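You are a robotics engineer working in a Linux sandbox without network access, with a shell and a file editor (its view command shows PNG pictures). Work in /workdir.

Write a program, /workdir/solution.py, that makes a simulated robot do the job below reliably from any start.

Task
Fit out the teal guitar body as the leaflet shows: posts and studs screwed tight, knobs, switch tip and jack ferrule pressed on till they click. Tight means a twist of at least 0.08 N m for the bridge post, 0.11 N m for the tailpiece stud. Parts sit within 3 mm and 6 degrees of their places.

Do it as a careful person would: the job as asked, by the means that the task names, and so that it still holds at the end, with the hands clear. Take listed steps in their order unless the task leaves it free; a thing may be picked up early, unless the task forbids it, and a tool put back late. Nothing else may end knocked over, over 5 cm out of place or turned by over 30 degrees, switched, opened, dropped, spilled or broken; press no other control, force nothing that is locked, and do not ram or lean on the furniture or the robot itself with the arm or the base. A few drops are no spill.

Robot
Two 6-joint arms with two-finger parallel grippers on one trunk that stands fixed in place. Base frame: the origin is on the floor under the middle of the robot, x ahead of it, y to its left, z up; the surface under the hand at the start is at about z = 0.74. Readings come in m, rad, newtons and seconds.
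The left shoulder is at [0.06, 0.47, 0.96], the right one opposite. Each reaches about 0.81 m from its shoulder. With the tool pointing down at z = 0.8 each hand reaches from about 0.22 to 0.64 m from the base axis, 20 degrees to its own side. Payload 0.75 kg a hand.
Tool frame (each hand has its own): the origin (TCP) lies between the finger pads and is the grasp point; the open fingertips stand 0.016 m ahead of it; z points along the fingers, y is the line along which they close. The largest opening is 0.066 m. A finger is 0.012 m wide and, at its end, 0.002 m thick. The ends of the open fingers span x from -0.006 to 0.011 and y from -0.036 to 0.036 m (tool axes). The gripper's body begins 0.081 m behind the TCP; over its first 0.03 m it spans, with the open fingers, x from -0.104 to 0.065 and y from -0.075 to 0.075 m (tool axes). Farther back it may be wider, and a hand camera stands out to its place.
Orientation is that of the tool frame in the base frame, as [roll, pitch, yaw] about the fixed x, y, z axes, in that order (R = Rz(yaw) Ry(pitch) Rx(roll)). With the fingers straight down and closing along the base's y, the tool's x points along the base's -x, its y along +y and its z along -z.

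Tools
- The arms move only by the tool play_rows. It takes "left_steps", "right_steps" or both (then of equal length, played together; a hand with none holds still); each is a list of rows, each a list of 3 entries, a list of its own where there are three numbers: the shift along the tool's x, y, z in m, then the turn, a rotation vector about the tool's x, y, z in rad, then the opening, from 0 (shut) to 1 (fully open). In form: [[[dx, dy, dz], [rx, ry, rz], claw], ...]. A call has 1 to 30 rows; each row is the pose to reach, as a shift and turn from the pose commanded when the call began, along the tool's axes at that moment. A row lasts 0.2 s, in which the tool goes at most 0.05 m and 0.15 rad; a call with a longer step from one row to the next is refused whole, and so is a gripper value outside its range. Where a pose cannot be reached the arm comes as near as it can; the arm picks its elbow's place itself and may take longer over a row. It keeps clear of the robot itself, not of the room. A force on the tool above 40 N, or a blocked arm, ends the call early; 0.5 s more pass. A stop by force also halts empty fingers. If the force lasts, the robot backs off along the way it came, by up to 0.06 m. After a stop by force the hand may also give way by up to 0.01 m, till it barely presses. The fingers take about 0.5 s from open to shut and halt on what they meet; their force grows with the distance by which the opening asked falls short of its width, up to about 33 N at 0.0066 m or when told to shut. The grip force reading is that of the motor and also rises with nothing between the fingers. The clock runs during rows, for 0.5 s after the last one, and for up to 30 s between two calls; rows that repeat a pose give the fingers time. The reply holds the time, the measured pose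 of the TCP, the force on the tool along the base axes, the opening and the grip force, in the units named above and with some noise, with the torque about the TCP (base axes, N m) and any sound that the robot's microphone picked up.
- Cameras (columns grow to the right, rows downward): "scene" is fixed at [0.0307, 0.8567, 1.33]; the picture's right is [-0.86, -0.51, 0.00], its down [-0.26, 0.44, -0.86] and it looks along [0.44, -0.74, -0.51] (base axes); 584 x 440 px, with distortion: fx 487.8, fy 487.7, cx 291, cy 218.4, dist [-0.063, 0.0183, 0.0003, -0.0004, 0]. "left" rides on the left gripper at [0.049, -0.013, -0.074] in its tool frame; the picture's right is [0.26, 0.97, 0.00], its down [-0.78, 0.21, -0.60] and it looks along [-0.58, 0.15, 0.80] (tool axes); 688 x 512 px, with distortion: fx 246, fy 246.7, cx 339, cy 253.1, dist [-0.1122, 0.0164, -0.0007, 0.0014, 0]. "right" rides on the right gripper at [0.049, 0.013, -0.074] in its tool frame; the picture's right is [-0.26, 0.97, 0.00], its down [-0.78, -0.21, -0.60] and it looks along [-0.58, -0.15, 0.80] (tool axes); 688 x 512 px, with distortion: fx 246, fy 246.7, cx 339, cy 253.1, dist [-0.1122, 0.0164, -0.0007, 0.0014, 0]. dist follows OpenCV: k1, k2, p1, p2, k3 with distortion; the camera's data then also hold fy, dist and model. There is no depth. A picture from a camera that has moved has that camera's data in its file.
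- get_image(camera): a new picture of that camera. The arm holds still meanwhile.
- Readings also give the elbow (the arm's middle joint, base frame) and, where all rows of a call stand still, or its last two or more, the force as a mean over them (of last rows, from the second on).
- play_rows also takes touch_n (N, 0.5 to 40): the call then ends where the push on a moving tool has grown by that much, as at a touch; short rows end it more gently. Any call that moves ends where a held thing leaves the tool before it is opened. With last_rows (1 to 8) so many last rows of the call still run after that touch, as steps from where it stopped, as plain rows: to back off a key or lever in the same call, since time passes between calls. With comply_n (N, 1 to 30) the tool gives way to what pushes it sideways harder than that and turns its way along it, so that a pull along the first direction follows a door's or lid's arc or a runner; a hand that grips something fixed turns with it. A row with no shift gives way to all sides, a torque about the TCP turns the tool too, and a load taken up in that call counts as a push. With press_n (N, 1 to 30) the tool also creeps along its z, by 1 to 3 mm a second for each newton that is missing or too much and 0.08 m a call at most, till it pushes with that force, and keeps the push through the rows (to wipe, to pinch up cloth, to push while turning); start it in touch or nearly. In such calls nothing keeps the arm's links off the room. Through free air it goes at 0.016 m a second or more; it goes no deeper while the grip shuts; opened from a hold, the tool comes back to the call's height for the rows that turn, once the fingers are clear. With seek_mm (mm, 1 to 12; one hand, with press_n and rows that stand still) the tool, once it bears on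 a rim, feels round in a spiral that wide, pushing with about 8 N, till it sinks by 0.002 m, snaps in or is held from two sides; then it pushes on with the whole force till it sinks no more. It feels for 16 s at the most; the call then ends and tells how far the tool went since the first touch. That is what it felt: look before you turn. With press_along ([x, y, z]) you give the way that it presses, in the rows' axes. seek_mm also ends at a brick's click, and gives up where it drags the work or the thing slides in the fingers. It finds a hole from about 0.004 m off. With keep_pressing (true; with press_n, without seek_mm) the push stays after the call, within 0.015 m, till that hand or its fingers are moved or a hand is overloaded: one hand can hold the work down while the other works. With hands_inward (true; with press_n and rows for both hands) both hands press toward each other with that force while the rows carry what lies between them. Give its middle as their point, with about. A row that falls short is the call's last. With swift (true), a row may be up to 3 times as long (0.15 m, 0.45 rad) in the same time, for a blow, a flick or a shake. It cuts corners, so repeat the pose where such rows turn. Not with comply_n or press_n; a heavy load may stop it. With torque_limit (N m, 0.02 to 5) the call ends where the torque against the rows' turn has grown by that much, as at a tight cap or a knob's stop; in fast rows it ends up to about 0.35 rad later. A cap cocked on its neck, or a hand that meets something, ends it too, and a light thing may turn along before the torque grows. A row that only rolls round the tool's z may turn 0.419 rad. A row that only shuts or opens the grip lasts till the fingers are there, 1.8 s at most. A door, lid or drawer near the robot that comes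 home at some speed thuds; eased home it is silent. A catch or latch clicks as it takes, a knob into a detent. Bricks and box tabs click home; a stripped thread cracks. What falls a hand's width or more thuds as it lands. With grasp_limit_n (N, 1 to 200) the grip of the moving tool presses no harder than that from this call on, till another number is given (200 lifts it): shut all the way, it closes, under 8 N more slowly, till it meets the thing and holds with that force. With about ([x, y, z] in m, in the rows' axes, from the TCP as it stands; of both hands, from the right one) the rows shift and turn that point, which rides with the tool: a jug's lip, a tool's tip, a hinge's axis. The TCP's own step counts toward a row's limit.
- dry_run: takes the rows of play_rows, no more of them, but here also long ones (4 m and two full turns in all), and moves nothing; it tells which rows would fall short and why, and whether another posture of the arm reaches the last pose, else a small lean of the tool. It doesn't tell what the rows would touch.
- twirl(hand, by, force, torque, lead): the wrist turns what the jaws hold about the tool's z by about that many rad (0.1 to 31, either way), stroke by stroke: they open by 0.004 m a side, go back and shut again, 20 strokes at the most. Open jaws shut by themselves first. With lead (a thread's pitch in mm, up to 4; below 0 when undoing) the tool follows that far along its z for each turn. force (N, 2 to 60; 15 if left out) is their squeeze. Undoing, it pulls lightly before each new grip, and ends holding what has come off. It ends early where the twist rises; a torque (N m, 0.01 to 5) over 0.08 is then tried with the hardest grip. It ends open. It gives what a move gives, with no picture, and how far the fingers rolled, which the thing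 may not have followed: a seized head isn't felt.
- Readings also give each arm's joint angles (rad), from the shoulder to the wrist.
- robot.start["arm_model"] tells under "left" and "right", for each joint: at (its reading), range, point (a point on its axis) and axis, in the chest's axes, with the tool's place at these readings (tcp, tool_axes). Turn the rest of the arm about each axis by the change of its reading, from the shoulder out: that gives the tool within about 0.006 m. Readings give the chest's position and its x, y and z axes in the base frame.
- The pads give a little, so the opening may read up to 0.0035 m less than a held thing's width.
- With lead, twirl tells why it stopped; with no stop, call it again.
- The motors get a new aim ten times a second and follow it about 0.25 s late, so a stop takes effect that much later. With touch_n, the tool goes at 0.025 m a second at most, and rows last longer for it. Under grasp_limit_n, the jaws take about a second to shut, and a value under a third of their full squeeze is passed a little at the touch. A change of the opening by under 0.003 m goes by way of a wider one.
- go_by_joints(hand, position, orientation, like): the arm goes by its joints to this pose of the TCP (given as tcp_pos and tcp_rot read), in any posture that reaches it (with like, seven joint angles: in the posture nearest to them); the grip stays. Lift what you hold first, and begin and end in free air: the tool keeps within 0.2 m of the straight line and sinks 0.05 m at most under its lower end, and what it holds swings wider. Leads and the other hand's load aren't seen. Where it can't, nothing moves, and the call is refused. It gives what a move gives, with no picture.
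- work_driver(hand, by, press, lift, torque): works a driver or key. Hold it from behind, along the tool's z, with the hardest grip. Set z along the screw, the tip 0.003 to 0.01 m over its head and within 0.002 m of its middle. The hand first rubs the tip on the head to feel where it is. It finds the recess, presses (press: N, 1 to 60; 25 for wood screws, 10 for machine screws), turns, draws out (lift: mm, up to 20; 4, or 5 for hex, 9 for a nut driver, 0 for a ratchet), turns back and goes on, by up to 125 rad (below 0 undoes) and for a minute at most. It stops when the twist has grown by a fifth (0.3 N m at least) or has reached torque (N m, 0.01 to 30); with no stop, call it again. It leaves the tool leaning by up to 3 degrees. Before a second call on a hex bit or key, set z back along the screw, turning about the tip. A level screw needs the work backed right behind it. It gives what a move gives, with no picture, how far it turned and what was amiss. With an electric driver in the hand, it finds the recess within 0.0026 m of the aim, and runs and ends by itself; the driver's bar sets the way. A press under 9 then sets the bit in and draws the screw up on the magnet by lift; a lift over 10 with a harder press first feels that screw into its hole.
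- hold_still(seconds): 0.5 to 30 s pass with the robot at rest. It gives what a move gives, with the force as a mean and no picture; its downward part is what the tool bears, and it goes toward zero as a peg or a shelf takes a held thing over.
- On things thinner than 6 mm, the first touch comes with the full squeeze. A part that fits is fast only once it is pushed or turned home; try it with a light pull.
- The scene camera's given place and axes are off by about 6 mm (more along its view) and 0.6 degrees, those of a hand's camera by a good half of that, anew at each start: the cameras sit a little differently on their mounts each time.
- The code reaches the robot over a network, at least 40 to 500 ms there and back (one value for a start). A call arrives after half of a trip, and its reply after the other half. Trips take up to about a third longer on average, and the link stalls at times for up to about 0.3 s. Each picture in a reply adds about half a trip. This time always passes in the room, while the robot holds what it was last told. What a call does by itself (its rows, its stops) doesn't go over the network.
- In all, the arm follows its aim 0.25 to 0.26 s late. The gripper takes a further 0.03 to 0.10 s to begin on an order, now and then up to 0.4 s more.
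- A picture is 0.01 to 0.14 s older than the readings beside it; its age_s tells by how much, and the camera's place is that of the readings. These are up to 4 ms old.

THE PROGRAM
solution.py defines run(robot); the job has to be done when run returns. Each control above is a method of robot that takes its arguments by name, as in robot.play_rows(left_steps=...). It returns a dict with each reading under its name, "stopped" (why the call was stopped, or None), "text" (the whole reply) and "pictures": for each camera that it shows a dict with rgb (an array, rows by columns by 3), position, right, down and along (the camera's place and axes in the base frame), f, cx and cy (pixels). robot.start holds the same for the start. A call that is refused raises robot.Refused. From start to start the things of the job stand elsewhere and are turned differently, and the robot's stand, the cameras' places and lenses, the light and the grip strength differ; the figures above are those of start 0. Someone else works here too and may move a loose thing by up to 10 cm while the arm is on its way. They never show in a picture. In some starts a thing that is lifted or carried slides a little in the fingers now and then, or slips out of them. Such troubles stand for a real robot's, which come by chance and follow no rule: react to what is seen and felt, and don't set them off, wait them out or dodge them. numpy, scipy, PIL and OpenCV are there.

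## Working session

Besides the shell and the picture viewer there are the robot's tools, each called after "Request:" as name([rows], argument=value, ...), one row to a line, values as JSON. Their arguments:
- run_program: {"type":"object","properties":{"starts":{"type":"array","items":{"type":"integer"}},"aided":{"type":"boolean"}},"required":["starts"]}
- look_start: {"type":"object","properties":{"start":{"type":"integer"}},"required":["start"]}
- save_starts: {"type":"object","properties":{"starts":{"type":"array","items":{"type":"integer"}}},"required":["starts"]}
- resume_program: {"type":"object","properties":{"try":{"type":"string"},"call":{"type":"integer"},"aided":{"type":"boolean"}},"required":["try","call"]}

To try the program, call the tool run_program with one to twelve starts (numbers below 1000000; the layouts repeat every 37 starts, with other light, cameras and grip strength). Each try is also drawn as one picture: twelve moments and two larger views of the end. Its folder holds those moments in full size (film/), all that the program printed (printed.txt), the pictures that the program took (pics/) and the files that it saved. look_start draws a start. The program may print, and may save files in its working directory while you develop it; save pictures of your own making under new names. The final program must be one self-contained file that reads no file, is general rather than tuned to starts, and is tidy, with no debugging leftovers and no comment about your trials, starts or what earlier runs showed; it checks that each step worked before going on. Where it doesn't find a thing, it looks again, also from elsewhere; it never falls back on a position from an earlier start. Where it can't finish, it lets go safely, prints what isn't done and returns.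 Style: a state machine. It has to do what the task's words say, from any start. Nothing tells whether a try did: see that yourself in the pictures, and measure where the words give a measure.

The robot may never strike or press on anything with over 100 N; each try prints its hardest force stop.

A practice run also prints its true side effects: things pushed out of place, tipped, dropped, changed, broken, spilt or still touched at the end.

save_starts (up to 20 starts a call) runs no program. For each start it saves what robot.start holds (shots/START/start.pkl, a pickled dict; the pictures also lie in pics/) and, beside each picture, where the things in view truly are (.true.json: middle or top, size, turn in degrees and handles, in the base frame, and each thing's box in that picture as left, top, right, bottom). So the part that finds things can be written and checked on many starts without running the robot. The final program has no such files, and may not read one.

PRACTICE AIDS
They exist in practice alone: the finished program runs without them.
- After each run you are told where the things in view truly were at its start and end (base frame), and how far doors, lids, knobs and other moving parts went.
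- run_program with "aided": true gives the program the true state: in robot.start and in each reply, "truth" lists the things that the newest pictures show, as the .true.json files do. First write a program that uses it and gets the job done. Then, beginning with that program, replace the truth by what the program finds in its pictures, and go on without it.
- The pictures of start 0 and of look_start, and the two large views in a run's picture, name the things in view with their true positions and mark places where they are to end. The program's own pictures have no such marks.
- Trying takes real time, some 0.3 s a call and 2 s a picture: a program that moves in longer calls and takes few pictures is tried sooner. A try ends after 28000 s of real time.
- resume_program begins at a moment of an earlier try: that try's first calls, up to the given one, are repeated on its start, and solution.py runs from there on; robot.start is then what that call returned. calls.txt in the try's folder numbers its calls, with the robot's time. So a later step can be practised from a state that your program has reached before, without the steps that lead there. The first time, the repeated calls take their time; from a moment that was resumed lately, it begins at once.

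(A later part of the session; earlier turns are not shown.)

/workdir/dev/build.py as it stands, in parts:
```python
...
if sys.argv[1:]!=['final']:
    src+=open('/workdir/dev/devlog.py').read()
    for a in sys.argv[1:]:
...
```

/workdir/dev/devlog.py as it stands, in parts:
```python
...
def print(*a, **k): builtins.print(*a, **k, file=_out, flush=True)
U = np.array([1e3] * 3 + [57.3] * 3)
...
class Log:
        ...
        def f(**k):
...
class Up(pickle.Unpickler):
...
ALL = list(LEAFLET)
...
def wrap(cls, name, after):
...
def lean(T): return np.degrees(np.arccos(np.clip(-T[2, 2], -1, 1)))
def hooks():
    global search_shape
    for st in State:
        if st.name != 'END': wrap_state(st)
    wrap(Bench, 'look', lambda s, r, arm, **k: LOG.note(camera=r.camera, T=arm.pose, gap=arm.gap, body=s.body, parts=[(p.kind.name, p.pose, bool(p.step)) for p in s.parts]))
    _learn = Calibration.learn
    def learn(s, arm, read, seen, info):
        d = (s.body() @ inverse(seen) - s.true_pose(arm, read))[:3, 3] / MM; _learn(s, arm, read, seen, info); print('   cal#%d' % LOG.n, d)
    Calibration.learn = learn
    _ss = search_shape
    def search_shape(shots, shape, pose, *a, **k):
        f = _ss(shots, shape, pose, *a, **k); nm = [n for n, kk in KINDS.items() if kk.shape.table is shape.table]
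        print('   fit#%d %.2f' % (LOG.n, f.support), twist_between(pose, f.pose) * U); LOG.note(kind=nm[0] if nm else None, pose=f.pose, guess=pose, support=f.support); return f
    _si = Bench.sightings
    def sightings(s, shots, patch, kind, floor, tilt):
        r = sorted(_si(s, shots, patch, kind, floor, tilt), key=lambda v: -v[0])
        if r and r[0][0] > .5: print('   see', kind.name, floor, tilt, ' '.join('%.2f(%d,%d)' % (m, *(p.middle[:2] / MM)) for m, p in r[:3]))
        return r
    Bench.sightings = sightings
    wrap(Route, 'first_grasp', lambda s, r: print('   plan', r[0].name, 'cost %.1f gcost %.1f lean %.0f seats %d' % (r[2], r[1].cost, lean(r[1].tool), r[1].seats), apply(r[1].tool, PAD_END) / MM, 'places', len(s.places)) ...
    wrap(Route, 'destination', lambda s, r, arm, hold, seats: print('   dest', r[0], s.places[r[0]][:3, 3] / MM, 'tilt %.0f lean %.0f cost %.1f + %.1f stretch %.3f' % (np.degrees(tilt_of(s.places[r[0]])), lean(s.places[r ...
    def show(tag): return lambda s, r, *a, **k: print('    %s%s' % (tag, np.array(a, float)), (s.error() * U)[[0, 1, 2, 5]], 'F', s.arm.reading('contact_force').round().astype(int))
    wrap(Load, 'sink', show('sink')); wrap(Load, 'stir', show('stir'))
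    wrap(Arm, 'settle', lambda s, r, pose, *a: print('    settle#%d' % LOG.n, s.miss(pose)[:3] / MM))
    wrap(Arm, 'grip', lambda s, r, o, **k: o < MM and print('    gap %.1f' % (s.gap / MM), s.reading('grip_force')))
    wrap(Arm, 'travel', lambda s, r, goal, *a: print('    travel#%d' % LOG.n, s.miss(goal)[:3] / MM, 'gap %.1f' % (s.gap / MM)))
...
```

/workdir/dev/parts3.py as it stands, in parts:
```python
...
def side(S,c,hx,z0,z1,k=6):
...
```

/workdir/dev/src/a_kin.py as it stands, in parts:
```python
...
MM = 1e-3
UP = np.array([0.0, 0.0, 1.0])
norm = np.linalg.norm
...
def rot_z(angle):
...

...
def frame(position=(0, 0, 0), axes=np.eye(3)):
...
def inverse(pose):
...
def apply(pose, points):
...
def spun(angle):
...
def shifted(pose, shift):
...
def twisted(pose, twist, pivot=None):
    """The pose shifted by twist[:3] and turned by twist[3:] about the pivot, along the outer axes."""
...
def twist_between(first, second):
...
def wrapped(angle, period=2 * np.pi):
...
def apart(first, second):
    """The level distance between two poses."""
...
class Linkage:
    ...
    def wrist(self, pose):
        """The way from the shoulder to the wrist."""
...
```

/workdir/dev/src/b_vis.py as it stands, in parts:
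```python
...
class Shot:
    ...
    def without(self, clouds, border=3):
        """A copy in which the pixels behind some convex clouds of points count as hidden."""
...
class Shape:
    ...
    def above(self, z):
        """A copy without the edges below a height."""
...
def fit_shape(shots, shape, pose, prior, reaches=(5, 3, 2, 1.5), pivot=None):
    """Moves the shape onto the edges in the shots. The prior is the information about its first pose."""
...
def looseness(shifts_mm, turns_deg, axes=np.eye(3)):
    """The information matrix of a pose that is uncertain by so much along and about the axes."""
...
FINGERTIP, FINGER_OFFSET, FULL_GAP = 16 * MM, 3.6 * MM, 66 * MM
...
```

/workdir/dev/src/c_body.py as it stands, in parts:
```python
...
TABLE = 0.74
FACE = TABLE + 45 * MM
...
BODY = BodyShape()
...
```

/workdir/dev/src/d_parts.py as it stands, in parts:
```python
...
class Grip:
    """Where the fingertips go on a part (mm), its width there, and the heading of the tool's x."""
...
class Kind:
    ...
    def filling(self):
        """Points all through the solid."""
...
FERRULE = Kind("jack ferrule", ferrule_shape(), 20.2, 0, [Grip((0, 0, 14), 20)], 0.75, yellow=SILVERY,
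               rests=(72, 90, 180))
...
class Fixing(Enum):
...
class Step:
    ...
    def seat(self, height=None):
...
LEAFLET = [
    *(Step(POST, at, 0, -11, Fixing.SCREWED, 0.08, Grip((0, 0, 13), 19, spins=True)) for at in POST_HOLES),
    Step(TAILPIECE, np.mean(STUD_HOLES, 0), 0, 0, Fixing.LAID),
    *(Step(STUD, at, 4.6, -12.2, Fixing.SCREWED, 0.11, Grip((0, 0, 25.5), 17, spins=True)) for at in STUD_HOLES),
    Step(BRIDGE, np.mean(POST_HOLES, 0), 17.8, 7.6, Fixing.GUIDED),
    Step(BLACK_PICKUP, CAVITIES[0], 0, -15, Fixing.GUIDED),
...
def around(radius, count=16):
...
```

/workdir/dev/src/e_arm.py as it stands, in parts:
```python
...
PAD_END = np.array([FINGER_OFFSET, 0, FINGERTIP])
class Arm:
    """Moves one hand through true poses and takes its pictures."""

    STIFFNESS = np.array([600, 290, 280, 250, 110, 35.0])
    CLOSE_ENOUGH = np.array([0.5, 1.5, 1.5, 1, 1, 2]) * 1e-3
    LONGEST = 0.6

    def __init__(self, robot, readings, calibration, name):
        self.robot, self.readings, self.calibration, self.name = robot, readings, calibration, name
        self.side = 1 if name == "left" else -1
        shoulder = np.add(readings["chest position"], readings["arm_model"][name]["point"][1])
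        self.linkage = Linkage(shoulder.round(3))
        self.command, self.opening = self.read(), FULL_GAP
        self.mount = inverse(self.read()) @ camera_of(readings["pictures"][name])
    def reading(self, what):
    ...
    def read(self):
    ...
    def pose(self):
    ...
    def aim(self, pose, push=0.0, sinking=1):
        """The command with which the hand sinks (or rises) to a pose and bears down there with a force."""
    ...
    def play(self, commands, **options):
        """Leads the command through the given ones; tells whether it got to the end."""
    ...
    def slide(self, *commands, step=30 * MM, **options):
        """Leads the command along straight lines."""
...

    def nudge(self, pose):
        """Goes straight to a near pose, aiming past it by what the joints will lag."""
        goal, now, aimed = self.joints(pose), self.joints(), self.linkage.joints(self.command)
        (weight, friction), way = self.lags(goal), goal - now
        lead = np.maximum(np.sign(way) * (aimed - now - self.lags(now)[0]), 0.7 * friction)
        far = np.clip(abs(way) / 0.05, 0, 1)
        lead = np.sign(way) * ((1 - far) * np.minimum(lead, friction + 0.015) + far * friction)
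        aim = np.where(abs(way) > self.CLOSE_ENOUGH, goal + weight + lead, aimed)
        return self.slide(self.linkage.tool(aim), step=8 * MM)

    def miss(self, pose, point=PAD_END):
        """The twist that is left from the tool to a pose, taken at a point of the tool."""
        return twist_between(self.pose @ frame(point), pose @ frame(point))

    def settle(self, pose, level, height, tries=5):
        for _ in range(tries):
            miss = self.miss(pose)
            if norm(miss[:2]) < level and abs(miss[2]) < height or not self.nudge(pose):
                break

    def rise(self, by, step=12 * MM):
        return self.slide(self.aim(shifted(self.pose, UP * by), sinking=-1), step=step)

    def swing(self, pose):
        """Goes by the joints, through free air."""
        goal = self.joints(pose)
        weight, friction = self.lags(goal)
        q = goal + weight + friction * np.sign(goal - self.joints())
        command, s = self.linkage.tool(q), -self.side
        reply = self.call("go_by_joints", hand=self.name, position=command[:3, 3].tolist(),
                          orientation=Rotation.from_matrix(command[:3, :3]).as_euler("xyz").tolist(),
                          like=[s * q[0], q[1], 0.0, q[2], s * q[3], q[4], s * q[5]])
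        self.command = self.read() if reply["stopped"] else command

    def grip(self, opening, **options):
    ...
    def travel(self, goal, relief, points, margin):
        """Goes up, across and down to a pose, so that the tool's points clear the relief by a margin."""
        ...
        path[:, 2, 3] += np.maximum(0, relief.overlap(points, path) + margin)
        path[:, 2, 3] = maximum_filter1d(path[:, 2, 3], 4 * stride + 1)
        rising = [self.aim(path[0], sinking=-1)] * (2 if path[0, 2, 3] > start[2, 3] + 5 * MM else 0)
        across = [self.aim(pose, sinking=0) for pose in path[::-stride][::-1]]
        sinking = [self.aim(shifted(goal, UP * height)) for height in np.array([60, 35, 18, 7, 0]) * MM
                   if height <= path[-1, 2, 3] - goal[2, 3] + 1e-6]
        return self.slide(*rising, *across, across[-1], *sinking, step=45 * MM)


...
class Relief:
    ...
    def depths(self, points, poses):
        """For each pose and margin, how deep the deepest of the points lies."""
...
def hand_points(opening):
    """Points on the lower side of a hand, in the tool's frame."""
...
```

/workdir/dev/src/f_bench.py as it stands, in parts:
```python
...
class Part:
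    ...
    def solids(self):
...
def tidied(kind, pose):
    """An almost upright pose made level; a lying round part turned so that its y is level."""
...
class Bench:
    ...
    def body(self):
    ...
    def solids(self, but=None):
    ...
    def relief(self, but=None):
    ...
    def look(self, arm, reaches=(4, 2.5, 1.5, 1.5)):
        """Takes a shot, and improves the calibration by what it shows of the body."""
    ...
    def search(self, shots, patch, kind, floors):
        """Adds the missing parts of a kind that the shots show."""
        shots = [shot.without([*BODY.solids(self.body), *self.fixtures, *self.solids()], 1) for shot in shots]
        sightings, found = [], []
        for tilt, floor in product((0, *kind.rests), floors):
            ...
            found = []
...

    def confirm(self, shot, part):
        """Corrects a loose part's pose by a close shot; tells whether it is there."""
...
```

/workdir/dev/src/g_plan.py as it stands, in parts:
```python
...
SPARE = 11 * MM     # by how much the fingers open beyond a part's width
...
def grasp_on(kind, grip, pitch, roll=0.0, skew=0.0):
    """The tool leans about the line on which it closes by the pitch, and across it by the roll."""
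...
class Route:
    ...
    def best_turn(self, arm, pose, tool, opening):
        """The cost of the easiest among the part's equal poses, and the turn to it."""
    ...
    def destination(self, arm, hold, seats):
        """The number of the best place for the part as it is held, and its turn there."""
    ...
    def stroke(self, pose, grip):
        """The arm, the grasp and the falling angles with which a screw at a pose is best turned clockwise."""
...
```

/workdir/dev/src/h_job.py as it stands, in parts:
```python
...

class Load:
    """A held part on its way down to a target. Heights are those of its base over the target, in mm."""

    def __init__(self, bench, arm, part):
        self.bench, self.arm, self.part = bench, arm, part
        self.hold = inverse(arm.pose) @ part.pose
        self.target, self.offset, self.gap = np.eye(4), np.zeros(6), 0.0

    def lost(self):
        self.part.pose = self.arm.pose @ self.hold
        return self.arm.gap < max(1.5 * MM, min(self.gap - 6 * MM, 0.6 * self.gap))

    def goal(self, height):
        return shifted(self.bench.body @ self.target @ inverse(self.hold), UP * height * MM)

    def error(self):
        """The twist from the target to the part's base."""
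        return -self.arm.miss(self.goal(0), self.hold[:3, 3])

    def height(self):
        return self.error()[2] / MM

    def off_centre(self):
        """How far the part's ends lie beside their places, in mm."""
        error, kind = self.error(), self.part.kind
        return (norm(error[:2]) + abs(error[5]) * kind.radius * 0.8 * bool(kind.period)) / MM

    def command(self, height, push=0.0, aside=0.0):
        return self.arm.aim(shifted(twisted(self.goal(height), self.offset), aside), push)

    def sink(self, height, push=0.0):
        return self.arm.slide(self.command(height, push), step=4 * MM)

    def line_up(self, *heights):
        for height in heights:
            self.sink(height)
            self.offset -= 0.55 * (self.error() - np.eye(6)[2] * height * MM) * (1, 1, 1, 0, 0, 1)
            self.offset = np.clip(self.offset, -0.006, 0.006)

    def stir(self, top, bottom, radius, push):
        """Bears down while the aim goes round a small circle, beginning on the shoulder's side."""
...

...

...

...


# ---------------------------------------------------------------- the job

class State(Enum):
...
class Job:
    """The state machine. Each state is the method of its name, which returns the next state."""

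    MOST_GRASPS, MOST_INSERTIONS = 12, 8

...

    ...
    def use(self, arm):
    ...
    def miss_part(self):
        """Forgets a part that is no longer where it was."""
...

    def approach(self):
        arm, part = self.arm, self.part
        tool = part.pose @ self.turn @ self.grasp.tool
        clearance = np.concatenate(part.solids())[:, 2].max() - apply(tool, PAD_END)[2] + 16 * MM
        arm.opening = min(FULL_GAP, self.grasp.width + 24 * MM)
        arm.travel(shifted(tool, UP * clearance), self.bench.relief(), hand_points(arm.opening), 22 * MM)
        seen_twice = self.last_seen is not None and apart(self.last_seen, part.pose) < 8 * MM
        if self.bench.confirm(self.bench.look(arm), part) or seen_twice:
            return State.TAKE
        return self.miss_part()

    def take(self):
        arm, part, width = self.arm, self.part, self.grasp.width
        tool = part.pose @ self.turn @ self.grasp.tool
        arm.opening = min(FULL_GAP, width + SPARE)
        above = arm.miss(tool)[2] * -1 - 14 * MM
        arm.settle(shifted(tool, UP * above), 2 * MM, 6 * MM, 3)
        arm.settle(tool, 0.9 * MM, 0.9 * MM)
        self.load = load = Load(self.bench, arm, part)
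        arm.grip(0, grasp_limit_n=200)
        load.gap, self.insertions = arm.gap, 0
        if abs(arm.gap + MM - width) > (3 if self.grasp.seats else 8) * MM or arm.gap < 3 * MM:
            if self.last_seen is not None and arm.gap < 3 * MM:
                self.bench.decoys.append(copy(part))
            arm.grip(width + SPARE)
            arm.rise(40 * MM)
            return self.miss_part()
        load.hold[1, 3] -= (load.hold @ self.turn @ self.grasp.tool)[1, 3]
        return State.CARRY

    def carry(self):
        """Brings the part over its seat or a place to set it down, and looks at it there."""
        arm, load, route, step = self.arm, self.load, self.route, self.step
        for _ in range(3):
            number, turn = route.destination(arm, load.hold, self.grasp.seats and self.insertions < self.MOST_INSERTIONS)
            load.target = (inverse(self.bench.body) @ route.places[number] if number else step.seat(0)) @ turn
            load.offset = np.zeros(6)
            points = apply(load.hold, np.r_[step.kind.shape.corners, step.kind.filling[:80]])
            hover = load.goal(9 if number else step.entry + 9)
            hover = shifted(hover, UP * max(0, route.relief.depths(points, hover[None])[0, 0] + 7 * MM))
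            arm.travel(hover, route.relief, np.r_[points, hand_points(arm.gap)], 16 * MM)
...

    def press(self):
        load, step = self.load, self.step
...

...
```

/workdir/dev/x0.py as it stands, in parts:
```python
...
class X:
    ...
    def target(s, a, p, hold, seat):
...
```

View /tmp/a.png

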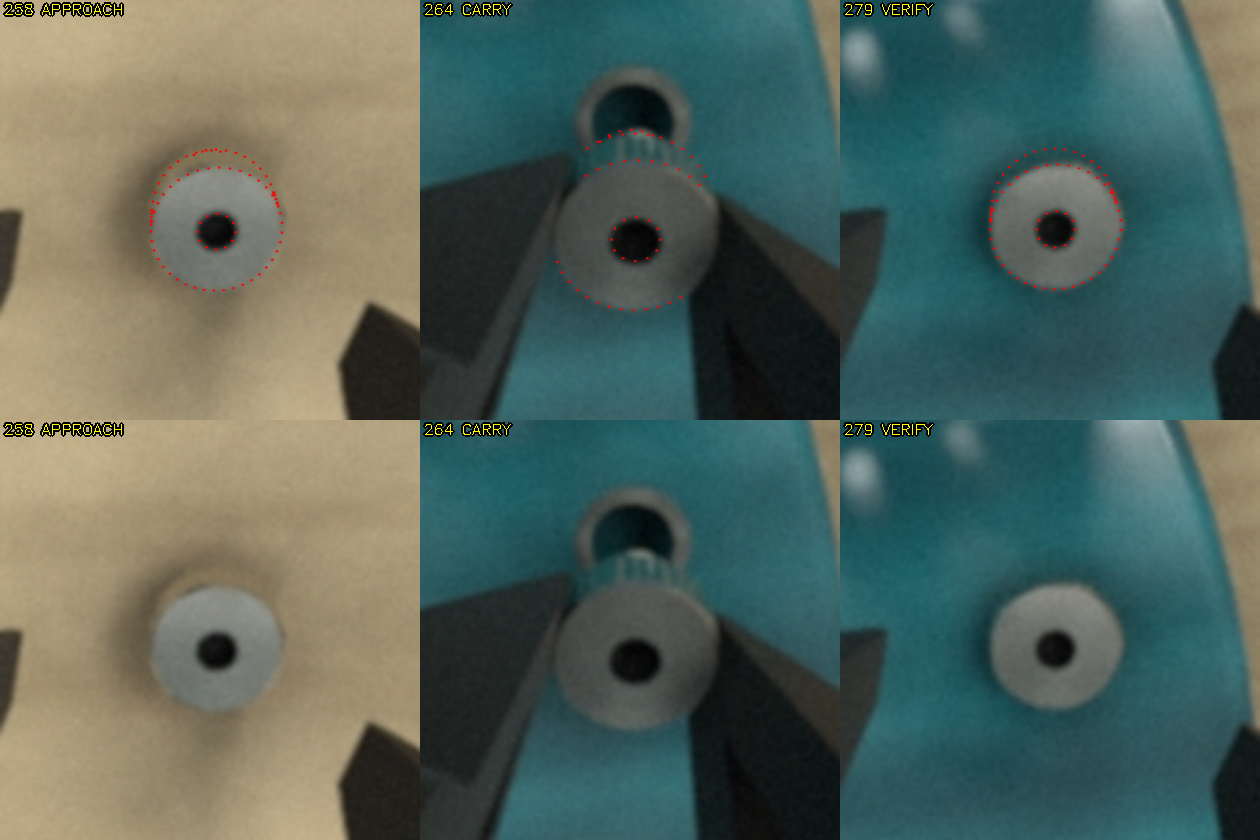

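```bash
cd /workdir/dev; mkdir -p old; cp -r src old/src_013; python3 - <<'E'
import re
p='src/e_arm.py'; s=open(p).read()
a=s.index('    def nudge(self, pose):'); b=s.index('    def miss(self')
s=s[:a]+s[b:]
a=s.index('    def settle(self'); b=s.index('    def swing(self')
s=s[:a]+'''    def rise(self, by, step=12 * MM):
        """Takes up the shoulder's slack and goes straight up."""
        return self.slide(*(self.aim(shifted(self.pose, UP * height), sinking=-1) for height in (0, by)), step=step)

'''+s[b:]
s=s.replace("    CLOSE_ENOUGH = np.array([0.5, 1.5, 1.5, 1, 1, 2]) * 1e-3\n","")
s=s.replace('''        path[:, 2, 3] = maximum_filter1d(path[:, 2, 3], 4 * stride + 1)
''','''        path[-1, 2, 3] = max(path[-1, 2, 3], goal[2, 3] + 12 * MM)
        path[:, 2, 3] = maximum_filter1d(path[:, 2, 3], 4 * stride + 1)
''')
s=s.replace('''        rising = [self.aim(path[0], sinking=-1)] * (2 if path[0, 2, 3] > start[2, 3] + 5 * MM else 0)
''','''        rising = [self.aim(pose, sinking=-1) for pose in (start, path[0], path[0]) if path[0, 2, 3] > start[2, 3] + 5 * MM]
''')
s=s.replace("return self.slide(*rising, *across, across[-1], *sinking, step=45 * MM)","return self.slide(*rising, *across, self.aim(path[-1], sinking=-0.5), *sinking, step=45 * MM)")
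open(p,'w').write(s)

p='src/f_bench.py'; s=open(p).read()
s=s.replace('''        shots = [shot.without([*BODY.solids(self.body), *self.fixtures, *self.solids()], 1) for shot in shots]
''','''        known = [*BODY.solids(self.body), *self.solids(), *self.fixtures * (kind.shelf == TABLE)]
        shots = [shot.without(known, 1) for shot in shots]
''')
open(p,'w').write(s)

p='src/h_job.py'; s=open(p).read()
a=s.index('class Load:'); b=s.index('# ---------------------------------------------------------------- the job')
s=s[:a]+'''class Load:
    """A part and the hand that holds it, or is about to, on the way down to a target.

    The target is a pose of the part in the body's frame, the hold its pose in the tool's frame.
    Heights are those of the part's base over the target, in mm.
    """

    def __init__(self, bench, arm, part, hold):
        self.bench, self.arm, self.part, self.hold = bench, arm, part, hold
        self.target, self.offset, self.anchor, self.gap = np.eye(4), np.zeros(6), np.zeros(3), 0.0

    def lost(self):
        self.part.pose = self.arm.pose @ self.hold
        return self.arm.gap < max(1.5 * MM, min(self.gap - 6 * MM, 0.6 * self.gap))

    def goal(self, height):
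        return shifted(self.bench.body @ self.target @ inverse(self.hold), UP * height * MM)

    def error(self):
        """The twist from the target to the part's base."""
        return -self.arm.miss(self.goal(0), self.hold[:3, 3])

    def height(self):
        return self.error()[2] / MM

    def off_centre(self):
        """How far the part's ends lie beside their places, in mm."""
        error, kind = self.error(), self.part.kind
        return (norm(error[:2]) + abs(error[5]) * kind.radius * 0.8 * bool(kind.period)) / MM

    def sway(self, tool):
        """The lean that leaves the wrist over its anchor. The big joints stick, so the wrist does the fine work."""
        return np.cross(UP, self.anchor - self.arm.linkage.wrist(tool)) / 0.22

    def hover(self, height, relief, points, margin):
        self.offset, self.anchor = np.zeros(6), self.arm.linkage.wrist(self.goal(0))
        return self.arm.travel(self.goal(height), relief, points, margin)

    def command(self, height, push=0.0, aside=0.0):
        base = apply(self.goal(height), self.hold[:3, 3])
        twist = self.offset + aside
        twist[3:5] = self.sway(twisted(self.goal(height), twist, base))[:2]
        return self.arm.aim(twisted(self.goal(height), twist, base), push)

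    def sink(self, height, push=0.0):
        return self.arm.slide(self.command(height, push), step=4 * MM)

    def line_up(self, *heights):
        for height in heights:
            self.sink(height)
            self.offset -= (self.error() - np.eye(6)[2] * height * MM) * (0.7, 0.7, 0.5, 0, 0, 0.7)
            self.offset = np.clip(self.offset, -0.008, 0.008)

    def settle(self, height, level, low, high):
        """Comes to rest in free air, at most so many mm beside, below and above a height."""
        for attempt in range(3):
            if attempt:
                self.arm.rise(9 * MM, 6 * MM)
            self.line_up(*(height + above for above in (9, 4) if self.height() > height + above + 2))
            for _ in range(5):
                self.line_up(height + (high - low) / 2 + 0.3)
                if self.height() < height - low:
                    break
                if self.off_centre() < level and self.height() < height + high:
                    return True
            else:
                break
        return False

    def stir(self, top, bottom, radius, push):
        """Bears down while the aim goes round a small circle, beginning on the shoulder's side."""
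        x, y, _ = -self.arm.linkage.wrist(self.arm.pose)
        kind, count = self.part.kind, max(6, int(4 * radius))
        circle = np.zeros((count + 1, 6))
        circle[:-1, :3] = around(radius * MM, count) @ rot_z(np.arctan2(y, x) - 2).T
        circle[:-1, 5] = bool(kind.period) * 0.3 * radius * MM / kind.radius * np.sin(np.arange(count) * np.pi / 2)
        heights = np.maximum(top + (bottom - top) * np.arange(1, count + 2) / 5, bottom)
        self.arm.slide(*(self.command(height, push, aside) for height, aside in zip(heights, circle)))

    def feel_in(self, top, bottom):
        """Feels for the seat in growing circles; tells whether the part has sunk to the bottom height."""
        for n, radius in enumerate((1.1, 1.9, 2.7, 3.5)):
            self.stir(bottom if n else top, bottom - 0.5, radius, min(1 + n, 3))
            if self.height() < bottom:
                return True
            self.offset -= 0.4 * self.error() * (1, 1, 0, 0, 0, 1)
        return False

    def work_down(self, bottom, slack):
        """Lets a part that has found its seat slide down; tells whether it has come near the bottom."""
        stalls = 0
        while self.height() > bottom + 0.5 and stalls < (1 if self.height() < bottom + slack else 3):
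            before = self.height()
            self.stir(before, max(before - 5, bottom - 0.3), 1.1 + 0.9 * stalls, 2.5 + stalls)
            stalls += self.height() > before - 0.7
        return self.height() < bottom + slack

    def inspect(self):
        """Looks how the part lies in the fingers; tells whether it was seen there."""
        arm, kind = self.arm, self.part.kind
        self.part.pose = arm.pose @ self.hold
        shot = self.bench.look(arm)
        tool, pinch = arm.pose, apply(arm.pose, PAD_END)
        firm = looseness((1.5, 0.3, 0.15), (0.2, 0.2, 1.5), tool[:3, :3])
        fit = fit_shape([shot], kind.shape, tool @ self.hold, firm, pivot=pinch)
        slipped = search_shape([shot], kind.shape, fit.pose, looseness((2.5, 0.6, 2.5), (3, 7, 3), tool[:3, :3]),
                               0.85 * kind.support, 40, pinch)
        change = twist_between(fit.pose, slipped.pose)
        if slipped.support > fit.support + 0.05 and (norm(change[:3]) > 3 * MM or norm(change[3:]) > 0.04):
            fit = slipped
        if fit.support > 0.55 * kind.support:
            self.hold, self.part.pose = inverse(tool) @ fit.pose, fit.pose
        return fit.support > 0.55 * kind.support

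    def let_go(self):
        arm = self.arm
        self.part.pose = tidied(self.part.kind, arm.pose @ self.hold)
        arm.slide(arm.aim(arm.pose, sinking=0))
        arm.grip(arm.gap + SPARE)
        arm.rise(30 * MM, 8 * MM)


'''+s[b:]
a=s.index('    def approach(self):'); b=s.index('    def press(self):')
s=s[:a]+'''    def approach(self):
        """Brings the open hand over the part and looks whether it is still there."""
        arm, bench, part = self.arm, self.bench, self.part
        self.load = Load(bench, arm, part, inverse(self.turn @ self.grasp.tool))
        arm.opening = min(FULL_GAP, self.grasp.width + 24 * MM)
        self.hover_over_part()
        seen_twice = self.last_seen is not None and apart(self.last_seen, part.pose) < 8 * MM
        if bench.confirm(bench.look(arm), part) or seen_twice:
            return State.TAKE
        return self.miss_part()

    def hover_over_part(self):
        load, part = self.load, self.part
        load.target = inverse(self.bench.body) @ part.pose
        clearance = np.concatenate(part.solids())[:, 2].max() - apply(load.goal(0), PAD_END)[2]
        load.hover(clearance / MM + 16, self.bench.relief(), hand_points(self.arm.opening), 22 * MM)

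    def take(self):
        arm, load, part, width = self.arm, self.load, self.part, self.grasp.width
        arm.opening = min(FULL_GAP, width + SPARE)
        load.target = inverse(self.bench.body) @ part.pose
        if norm(load.sway(load.goal(0))) > 0.012:
            self.hover_over_part()
        load.settle(0, 1.0, 1.3, 1.1)
        planned, load.hold = load.hold, inverse(arm.pose) @ part.pose
        arm.grip(0, grasp_limit_n=200)
        load.gap, self.insertions = arm.gap, 0
        if abs(arm.gap + MM - width) > (3 if self.grasp.seats else 8) * MM or arm.gap < 3 * MM:
            if self.last_seen is not None and arm.gap < 3 * MM:
                self.bench.decoys.append(copy(part))
            arm.grip(width + SPARE)
            arm.rise(40 * MM)
            return self.miss_part()
        load.hold[1, 3] -= apply(load.hold @ inverse(planned), PAD_END)[1]
        return State.CARRY

    def carry(self):
        """Brings the part over its seat or a place to set it down, and looks at it there."""
        arm, load, route, step = self.arm, self.load, self.route, self.step
        for _ in range(3):
            number, turn = route.destination(arm, load.hold, self.grasp.seats and self.insertions < self.MOST_INSERTIONS)
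            load.target = (inverse(self.bench.body) @ route.places[number] if number else step.seat(0)) @ turn
            points = apply(load.hold, np.r_[step.kind.shape.corners, step.kind.filling[:80]])
            clear = route.relief.depths(points, load.goal(0)[None])[0, 0] / MM + 7
            load.hover(max(clear, 9 if number else step.entry + 9), route.relief, np.r_[points, hand_points(arm.gap)], 16 * MM)
            if load.lost():
                return self.miss_part()
            load.inspect()
            if norm(load.sway(load.goal(0))) < 0.015 and load.off_centre() < 6:
                break
        return State.SET_DOWN if number else State.INSERT

    def set_down(self):
        load = self.load
        load.line_up(5, 2)
        for height in (-0.7, -1.7, -3):
            load.sink(height)
            if load.height() < 0.7:
                break
        if load.lost():
            return self.miss_part()
        load.let_go()
        self.part.pose = tidied(self.step.kind, shifted(self.part.pose, -UP * (self.part.pose - self.bench.body @ load.target)[2, 3]))
        self.last_seen = None
        return State.PLAN

    def insert(self):
        load, step = self.load, self.step
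        self.insertions += 1
        load.line_up(step.entry + 5, step.entry + 2)
        if step.fixing is Fixing.LAID:
            for _ in range(8):
                load.sink(-0.5, 0.5)
                if load.off_centre() < 0.6:
                    break
                load.offset -= 0.6 * load.error() * (1, 1, 0, 0, 0, 1)
            entered = load.off_centre() < 0.6
        else:
            bottom = -5 if step.fixing is Fixing.SCREWED else step.home
            entered = load.feel_in(step.entry, step.entry - 2.2) and load.work_down(bottom, 2.5 + 2 * (step.fixing is Fixing.PRESSED))
        if load.lost():
            return State.VERIFY
        if not entered:
            self.arm.rise((step.entry + 12 - load.height()) * MM, 6 * MM)
            return State.CARRY
        if step.fixing is Fixing.SCREWED:
            return State.SCREW
        if step.fixing is Fixing.PRESSED:
            return State.PRESS
        load.let_go()
        return State.VERIFY

'''+s[b:]
s=s.replace("MOST_GRASPS, MOST_INSERTIONS = 12, 8","MOST_GRASPS, MOST_INSERTIONS = 12, 4")
open(p,'w').write(s)

p='devlog.py'; s=open(p).read()
s=s.replace("""    wrap(Arm, 'settle', lambda s, r, pose, *a: print('    settle#%d' % LOG.n, s.miss(pose)[:3] / MM))
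""","""    wrap(Load, 'settle', lambda s, r, *a: print('    settled#%d' % LOG.n, r))
    _insp = Load.inspect
    def inspect(s):
        h = s.hold; r = _insp(s); print('   inspect', r, twist_between(h, s.hold) * U); return r
    Load.inspect = inspect
""")
open(p,'w').write(s)
E
cat > y3.py <<'E'
TN = {'amber knob': 'volume knob', 'black knob': 'tone knob'}
def truth(job):
    r = LOG.get_image(camera=job.arm.name); c = (job.bench.body @ job.step.seat())[:2, 3]; n = job.step.kind.name
    T = [t for t in r.get('truth') or [] if t['name'] == TN.get(n, n) and norm(np.array(t['centre'][:2]) - c) < .025]
    return T and {k: v for k, v in T[0].items() if k not in ('name', 'size', 'box', 'in_picture')}
def screw(self):
    step, load, b = self.step, self.load, self.bench
    load.let_go()
    S = b.look(self.arm); f = search_shape([S], step.kind.shape.above(6), b.body @ step.seat(-5), looseness((.3, .3, 2), 2), .7); h = (f.pose[2, 3] - FACE) / MM; print('   height', h, truth(self))
    a, g, ang = self.route.stroke(b.body @ step.seat(), step.turning); self.use(a); print('   stroke', a.name, lean(g.tool), np.degrees(ang[[0, -1]]))
    if len(ang) > 25: ang = ang[(len(ang) - 25) // 2:][:25]
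    tool = lambda t, dz=0: b.body @ step.seat(h + dz) @ spun(t) @ g.tool
    ld = Load(b, a, self.part, inverse(g.tool)); ld.target = step.seat(0) @ spun(ang[0])
    a.opening = g.width + SPARE; ld.hover(h + 22, b.relief(), hand_points(a.opening), .015); b.look(a); ld.settle(h, .8, 1.3, 1.1)
    hard = 0
    for k in range(16):
        F = (12, 12, 12, 20, 200, 200)[hard]
        a.grip(0, grasp_limit_n=F); o = []
        for part in np.array_split(ang[1:], 3):
            a.play([a.aim(tool(t), 1) for t in part]); o.append('%s T%.2f F%s' % (-a.miss(tool(part[-1]), FINGERTIP * UP)[[0, 1, 2, 5]] * U[:4], a.reading('wrist_torque')[2], a.reading('contact_force').round().astype(int)))
        a.play([a.aim(tool(ang[-1]), sinking=0.3)])
        a.grip(g.width + SPARE, grasp_limit_n=200); tr = truth(self); print('    S', k, F, ' '.join(o), tr)
        if tr:
            h = (tr['centre'][2] - FACE - step.kind.height / 2) / MM; turn = tr['yaw']
            if k and abs(wrapped(np.radians(turn - last))) < .3 or hard: hard += 1
            last = turn
        if hard > 5: break
        a.play([a.aim(tool(t), sinking=0.3) for t in ang[::-1][1:]])
    a.rise(.03)
    return State.VERIFY
Job.screw = screw
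def press(self):
    load, step, a, b = self.load, self.step, self.arm, self.bench
    print('   T', truth(self))
    for push in (6, 10, 14, 18, 22, 26, 30):
        load.sink(load.height() - .5, push)
        if "snap" in b.readings["text"]: load.sink(load.height() - .5, push + 4); break
    print('   T', truth(self))
    load.let_go(); print('   T', truth(self))
    if step.kind is FERRULE:
        top = step.kind.height / MM
        g = grasp_on(step.kind, Grip((0, 0, top), 0), 0); ld = Load(b, a, self.part, inverse(g.tool)); ld.target = step.seat(0) @ self.route.best_turn(a, b.body @ step.seat(), g.tool, 0)[1]
        a.grip(0); ld.hover(step.home + 12, b.relief(), hand_points(0), .01); ld.line_up(step.home + 7, step.home + 4)
        for push in (2, 8, 14, 20, 26, 30, 34, 38):
            if not ld.sink(ld.height() - .5, push): break
        print('   T', truth(self)); a.rise(.03); print('   T', truth(self))
    return State.VERIFY
Job.press = press
_sv = Job.survey
def survey(self):
    r = _sv(self); y = self.bench.body[1, 3]
    LEAFLET[:] = [ALL[i] for i in (0, 2, 3)] if abs(y - .125) < .01 or y < .029 else ALL[10:]
    return r
Job.survey = survey
E
python3 build.py y3.py
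```

```text
(no output)
```

Request:
run_program(starts=[5,8,1,3], aided=true)

```text
start 5: the program ran to its end; ended at 686 s after 423 calls; force stops 0; side effects: gb stud0 is still touched; gb tail is still touched; picture: runs/014_start5/film.png
truly, at the start (base frame, m): neck pickup middle [0.337, -0.193, 0.752], turned -91.0 degrees; pickup ring middle [0.578, -0.443, 0.744], turned -137.0 degrees; bridge pickup middle [0.723, -0.279, 0.752], turned 140.0 degrees; pickup ring middle [0.449, -0.194, 0.744], turned 93.0 degrees; guitar bridge middle [0.342, -0.297, 0.746], turned -12.0 degrees; tailpiece middle [0.325, -0.401, 0.746], turned 65.0 degrees; white pickguard middle [0.589, 0.431, 0.758], turned -91.0 degrees; switch washer middle [0.515, 0.488, 0.757], turned -91.0 degrees; bridge post middle [0.467, -0.301, 0.754], turned -109.0 degrees; tailpiece stud middle [0.492, -0.237, 0.755], turned 17.0 degrees; bridge post middle [0.286, -0.339, 0.754], turned 117.0 degrees; tailpiece stud middle [0.392, -0.311, 0.755], turned 44.0 degrees; volume knob middle [0.267, 0.166, 0.747], turned -99.0 degrees; volume knob middle [0.298, 0.401, 0.747], turned -133.0 degrees; tone knob middle [0.409, 0.565, 0.747], turned -150.0 degrees; tone knob middle [0.433, 0.517, 0.747], turned -12.0 degrees
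truly, at the end (base frame, m): neck pickup middle [0.337, -0.193, 0.752], turned -91.0 degrees; pickup ring middle [0.578, -0.443, 0.744], turned -137.0 degrees; bridge pickup middle [0.723, -0.279, 0.752], turned 140.0 degrees; pickup ring middle [0.449, -0.194, 0.744], turned 93.0 degrees; guitar bridge middle [0.342, -0.297, 0.746], turned -12.0 degrees; tailpiece middle [0.483, 0.137, 0.79], turned -24.0 degrees; white pickguard middle [0.589, 0.431, 0.758], turned -91.0 degrees; switch washer middle [0.515, 0.488, 0.757], turned -91.0 degrees; bridge post middle [0.5, 0.127, 0.788], turned -90.0 degrees; tailpiece stud middle [0.5, 0.176, 0.788], turned 99.0 degrees; bridge post middle [0.286, -0.339, 0.754], turned 117.0 degrees; tailpiece stud middle [0.392, -0.311, 0.755], turned 44.0 degrees; volume knob middle [0.267, 0.166, 0.747], turned -99.0 degrees; volume knob middle [0.298, 0.401, 0.747], turned -133.0 degrees; tone knob middle [0.409, 0.565, 0.747], turned -150.0 degrees; tone knob middle [0.433, 0.517, 0.747], turned -12.0 degrees
rol)(**arguments)
  File "solution.py", line 1792, in f
    t = time.time(); r = getattr(s.r, n)(**k)
                         ~~~~~~~~~~~~~~~^^^^^
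           ~~~~~~~~~~~~^^
Refused: row 1 steps farther than a row can; nothing moved

calls 422 pics 72 sim 686 wall 872 cpu 40 left [3]

start 8: the program ran to its end; ended at 236 s after 157 calls; force stops 1, the hardest at 40 N; side effects: none; picture: runs/014_start8/film.png
truly, at the start (base frame, m): neck pickup middle [0.32, -0.287, 0.752], turned 83.0 degrees; pickup ring middle [0.478, -0.294, 0.744], turned -79.0 degrees; bridge pickup middle [0.346, -0.373, 0.752], turned 40.0 degrees; pickup ring middle [0.364, -0.53, 0.744], turned -120.0 degrees; guitar bridge middle [0.344, -0.443, 0.746], turned -83.0 degrees; tailpiece middle [0.625, -0.539, 0.746], turned -37.0 degrees; white pickguard middle [0.573, 0.325, 0.758], turned -90.0 degrees; switch washer middle [0.498, 0.38, 0.757], turned -90.0 degrees; bridge post middle [0.449, -0.445, 0.754], turned 1.0 degrees; tailpiece stud middle [0.518, -0.508, 0.755], turned 180.0 degrees; bridge post middle [0.513, -0.404, 0.754], turned 34.0 degrees; tailpiece stud middle [0.339, -0.522, 0.757], turned 105.0 degrees; volume knob middle [0.398, 0.297, 0.747], turned 52.0 degrees; volume knob middle [0.418, 0.359, 0.747], turned -102.0 degrees; tone knob middle [0.544, 0.457, 0.747], turned -20.0 degrees; tone knob middle [0.316, 0.393, 0.747], turned 114.0 degrees
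truly, at the end (base frame, m): neck pickup middle [0.32, -0.287, 0.752], turned 83.0 degrees; pickup ring middle [0.478, -0.294, 0.744], turned -79.0 degrees; bridge pickup middle [0.346, -0.373, 0.752], turned 40.0 degrees; pickup ring middle [0.364, -0.53, 0.744], turned -120.0 degrees; guitar bridge middle [0.344, -0.443, 0.746], turned -83.0 degrees; tailpiece middle [0.625, -0.539, 0.746], turned -37.0 degrees; white pickguard middle [0.573, 0.325, 0.758], turned -90.0 degrees; switch washer middle [0.498, 0.38, 0.757], turned -90.0 degrees; bridge post middle [0.449, -0.445, 0.754], turned 1.0 degrees; tailpiece stud middle [0.518, -0.508, 0.755], turned 180.0 degrees; bridge post middle [0.533, 0.035, 0.794], turned -53.0 degrees; tailpiece stud middle [0.339, -0.522, 0.757], turned 105.0 degrees; volume knob middle [0.398, 0.297, 0.747], turned 52.0 degrees; volume knob middle [0.418, 0.359, 0.747], turned -102.0 degrees; tone knob middle [0.544, 0.457, 0.747], turned -20.0 degrees; tone knob middle [0.316, 0.393, 0.747], turned 114.0 degrees
rol)(**arguments)
  File "solution.py", line 1792, in f
    t = time.time(); r = getattr(s.r, n)(**k)
                         ~~~~~~~~~~~~~~~^^^^^
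           ~~~~~~~~~~~~^^
Refused: row 1 steps farther than a row can; nothing moved

calls 156 pics 33 sim 236 wall 317 cpu 33 left [0, 2, 3]

start 1: the program ran to its end; ended at 464 s after 329 calls; force stops 1, the hardest at 43 N; side effects: none; picture: runs/014_start1/film.png
truly, at the start (base frame, m): neck pickup middle [0.297, -0.235, 0.752], turned 84.0 degrees; pickup ring middle [0.463, -0.239, 0.744], turned 95.0 degrees; bridge pickup middle [0.346, -0.377, 0.752], turned -130.0 degrees; pickup ring middle [0.594, -0.491, 0.744], turned 118.0 degrees; guitar bridge middle [0.48, -0.307, 0.746], turned 89.0 degrees; tailpiece middle [0.461, -0.4, 0.746], turned -84.0 degrees; white pickguard middle [0.573, 0.375, 0.758], turned -90.0 degrees; switch washer middle [0.498, 0.43, 0.757], turned -90.0 degrees; bridge post middle [0.681, -0.251, 0.754], turned -51.0 degrees; tailpiece stud middle [0.684, -0.434, 0.755], turned 138.0 degrees; bridge post middle [0.643, -0.366, 0.754], turned -3.0 degrees; tailpiece stud middle [0.474, -0.353, 0.755], turned -178.0 degrees; volume knob middle [0.638, 0.322, 0.747], turned -92.0 degrees; volume knob middle [0.544, 0.521, 0.747], turned 54.0 degrees; tone knob middle [0.406, 0.32, 0.747], turned -138.0 degrees; tone knob middle [0.401, 0.46, 0.747], turned 130.0 degrees
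truly, at the end (base frame, m): neck pickup middle [0.297, -0.235, 0.752], turned 84.0 degrees; pickup ring middle [0.463, -0.239, 0.744], turned 95.0 degrees; bridge pickup middle [0.346, -0.377, 0.752], turned -130.0 degrees; pickup ring middle [0.594, -0.491, 0.744], turned 118.0 degrees; guitar bridge middle [0.48, -0.307, 0.746], turned 89.0 degrees; tailpiece middle [0.461, -0.4, 0.746], turned -84.0 degrees; white pickguard middle [0.391, -0.028, 0.785], turned -90.0 degrees; switch washer middle [0.547, -0.11, 0.785], turned -177.0 degrees; bridge post middle [0.681, -0.251, 0.754], turned -51.0 degrees; tailpiece stud middle [0.684, -0.434, 0.755], turned 138.0 degrees; bridge post middle [0.643, -0.366, 0.754], turned -3.0 degrees; tailpiece stud middle [0.474, -0.353, 0.755], turned -178.0 degrees; volume knob middle [0.373, 0.085, 0.794], turned -123.0 degrees; volume knob middle [0.333, 0.115, 0.794], turned -5.0 degrees; tone knob middle [0.378, 0.158, 0.794], turned -155.0 degrees; tone knob middle [0.338, 0.176, 0.794], turned 82.0 degrees
calls 329 pics 64 sim 464 wall 700 cpu 43 left []

start 3: the program ran to its end; ended at 495 s after 399 calls; force stops 1, the hardest at 43 N; side effects: none; picture: runs/014_start3/film.png
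truly, at the start (base frame, m): neck pickup middle [0.365, -0.327, 0.752], turned 101.0 degrees; pickup ring middle [0.681, -0.279, 0.744], turned 86.0 degrees; bridge pickup middle [0.379, -0.526, 0.752], turned 79.0 degrees; pickup ring middle [0.476, -0.389, 0.744], turned 104.0 degrees; guitar bridge middle [0.347, -0.436, 0.746], turned 55.0 degrees; tailpiece middle [0.522, -0.51, 0.746], turned -141.0 degrees; white pickguard middle [0.576, 0.306, 0.758], turned -89.0 degrees; switch washer middle [0.499, 0.36, 0.757], turned -89.0 degrees; bridge post middle [0.637, -0.331, 0.754], turned -84.0 degrees; tailpiece stud middle [0.73, -0.455, 0.755], turned -171.0 degrees; bridge post middle [0.521, -0.288, 0.754], turned 129.0 degrees; tailpiece stud middle [0.449, -0.303, 0.755], turned -88.0 degrees; volume knob middle [0.313, 0.229, 0.747], turned 102.0 degrees; volume knob middle [0.361, 0.295, 0.747], turned 141.0 degrees; tone knob middle [0.406, 0.293, 0.747], turned 172.0 degrees; tone knob middle [0.374, 0.346, 0.747], turned -26.0 degrees
truly, at the end (base frame, m): neck pickup middle [0.365, -0.327, 0.752], turned 101.0 degrees; pickup ring middle [0.681, -0.279, 0.744], turned 86.0 degrees; bridge pickup middle [0.379, -0.526, 0.752], turned 79.0 degrees; pickup ring middle [0.476, -0.389, 0.744], turned 104.0 degrees; guitar bridge middle [0.347, -0.436, 0.746], turned 55.0 degrees; tailpiece middle [0.522, -0.51, 0.746], turned -141.0 degrees; white pickguard middle [0.39, -0.077, 0.785], turned -90.0 degrees; switch washer middle [0.547, -0.161, 0.785], turned 164.0 degrees; bridge post middle [0.637, -0.331, 0.754], turned -84.0 degrees; tailpiece stud middle [0.73, -0.455, 0.755], turned -171.0 degrees; bridge post middle [0.521, -0.288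, 0.754], turned 129.0 degrees; tailpiece stud middle [0.449, -0.303, 0.755], turned -88.0 degrees; volume knob middle [0.373, 0.035, 0.794], turned 96.0 degrees; volume knob middle [0.333, 0.065, 0.794], turned 99.0 degrees; tone knob middle [0.378, 0.108, 0.794], turned 158.0 degrees; tone knob middle [0.338, 0.126, 0.794], turned -66.0 degrees
calls 399 pics 107 sim 495 wall 765 cpu 54 left []
```

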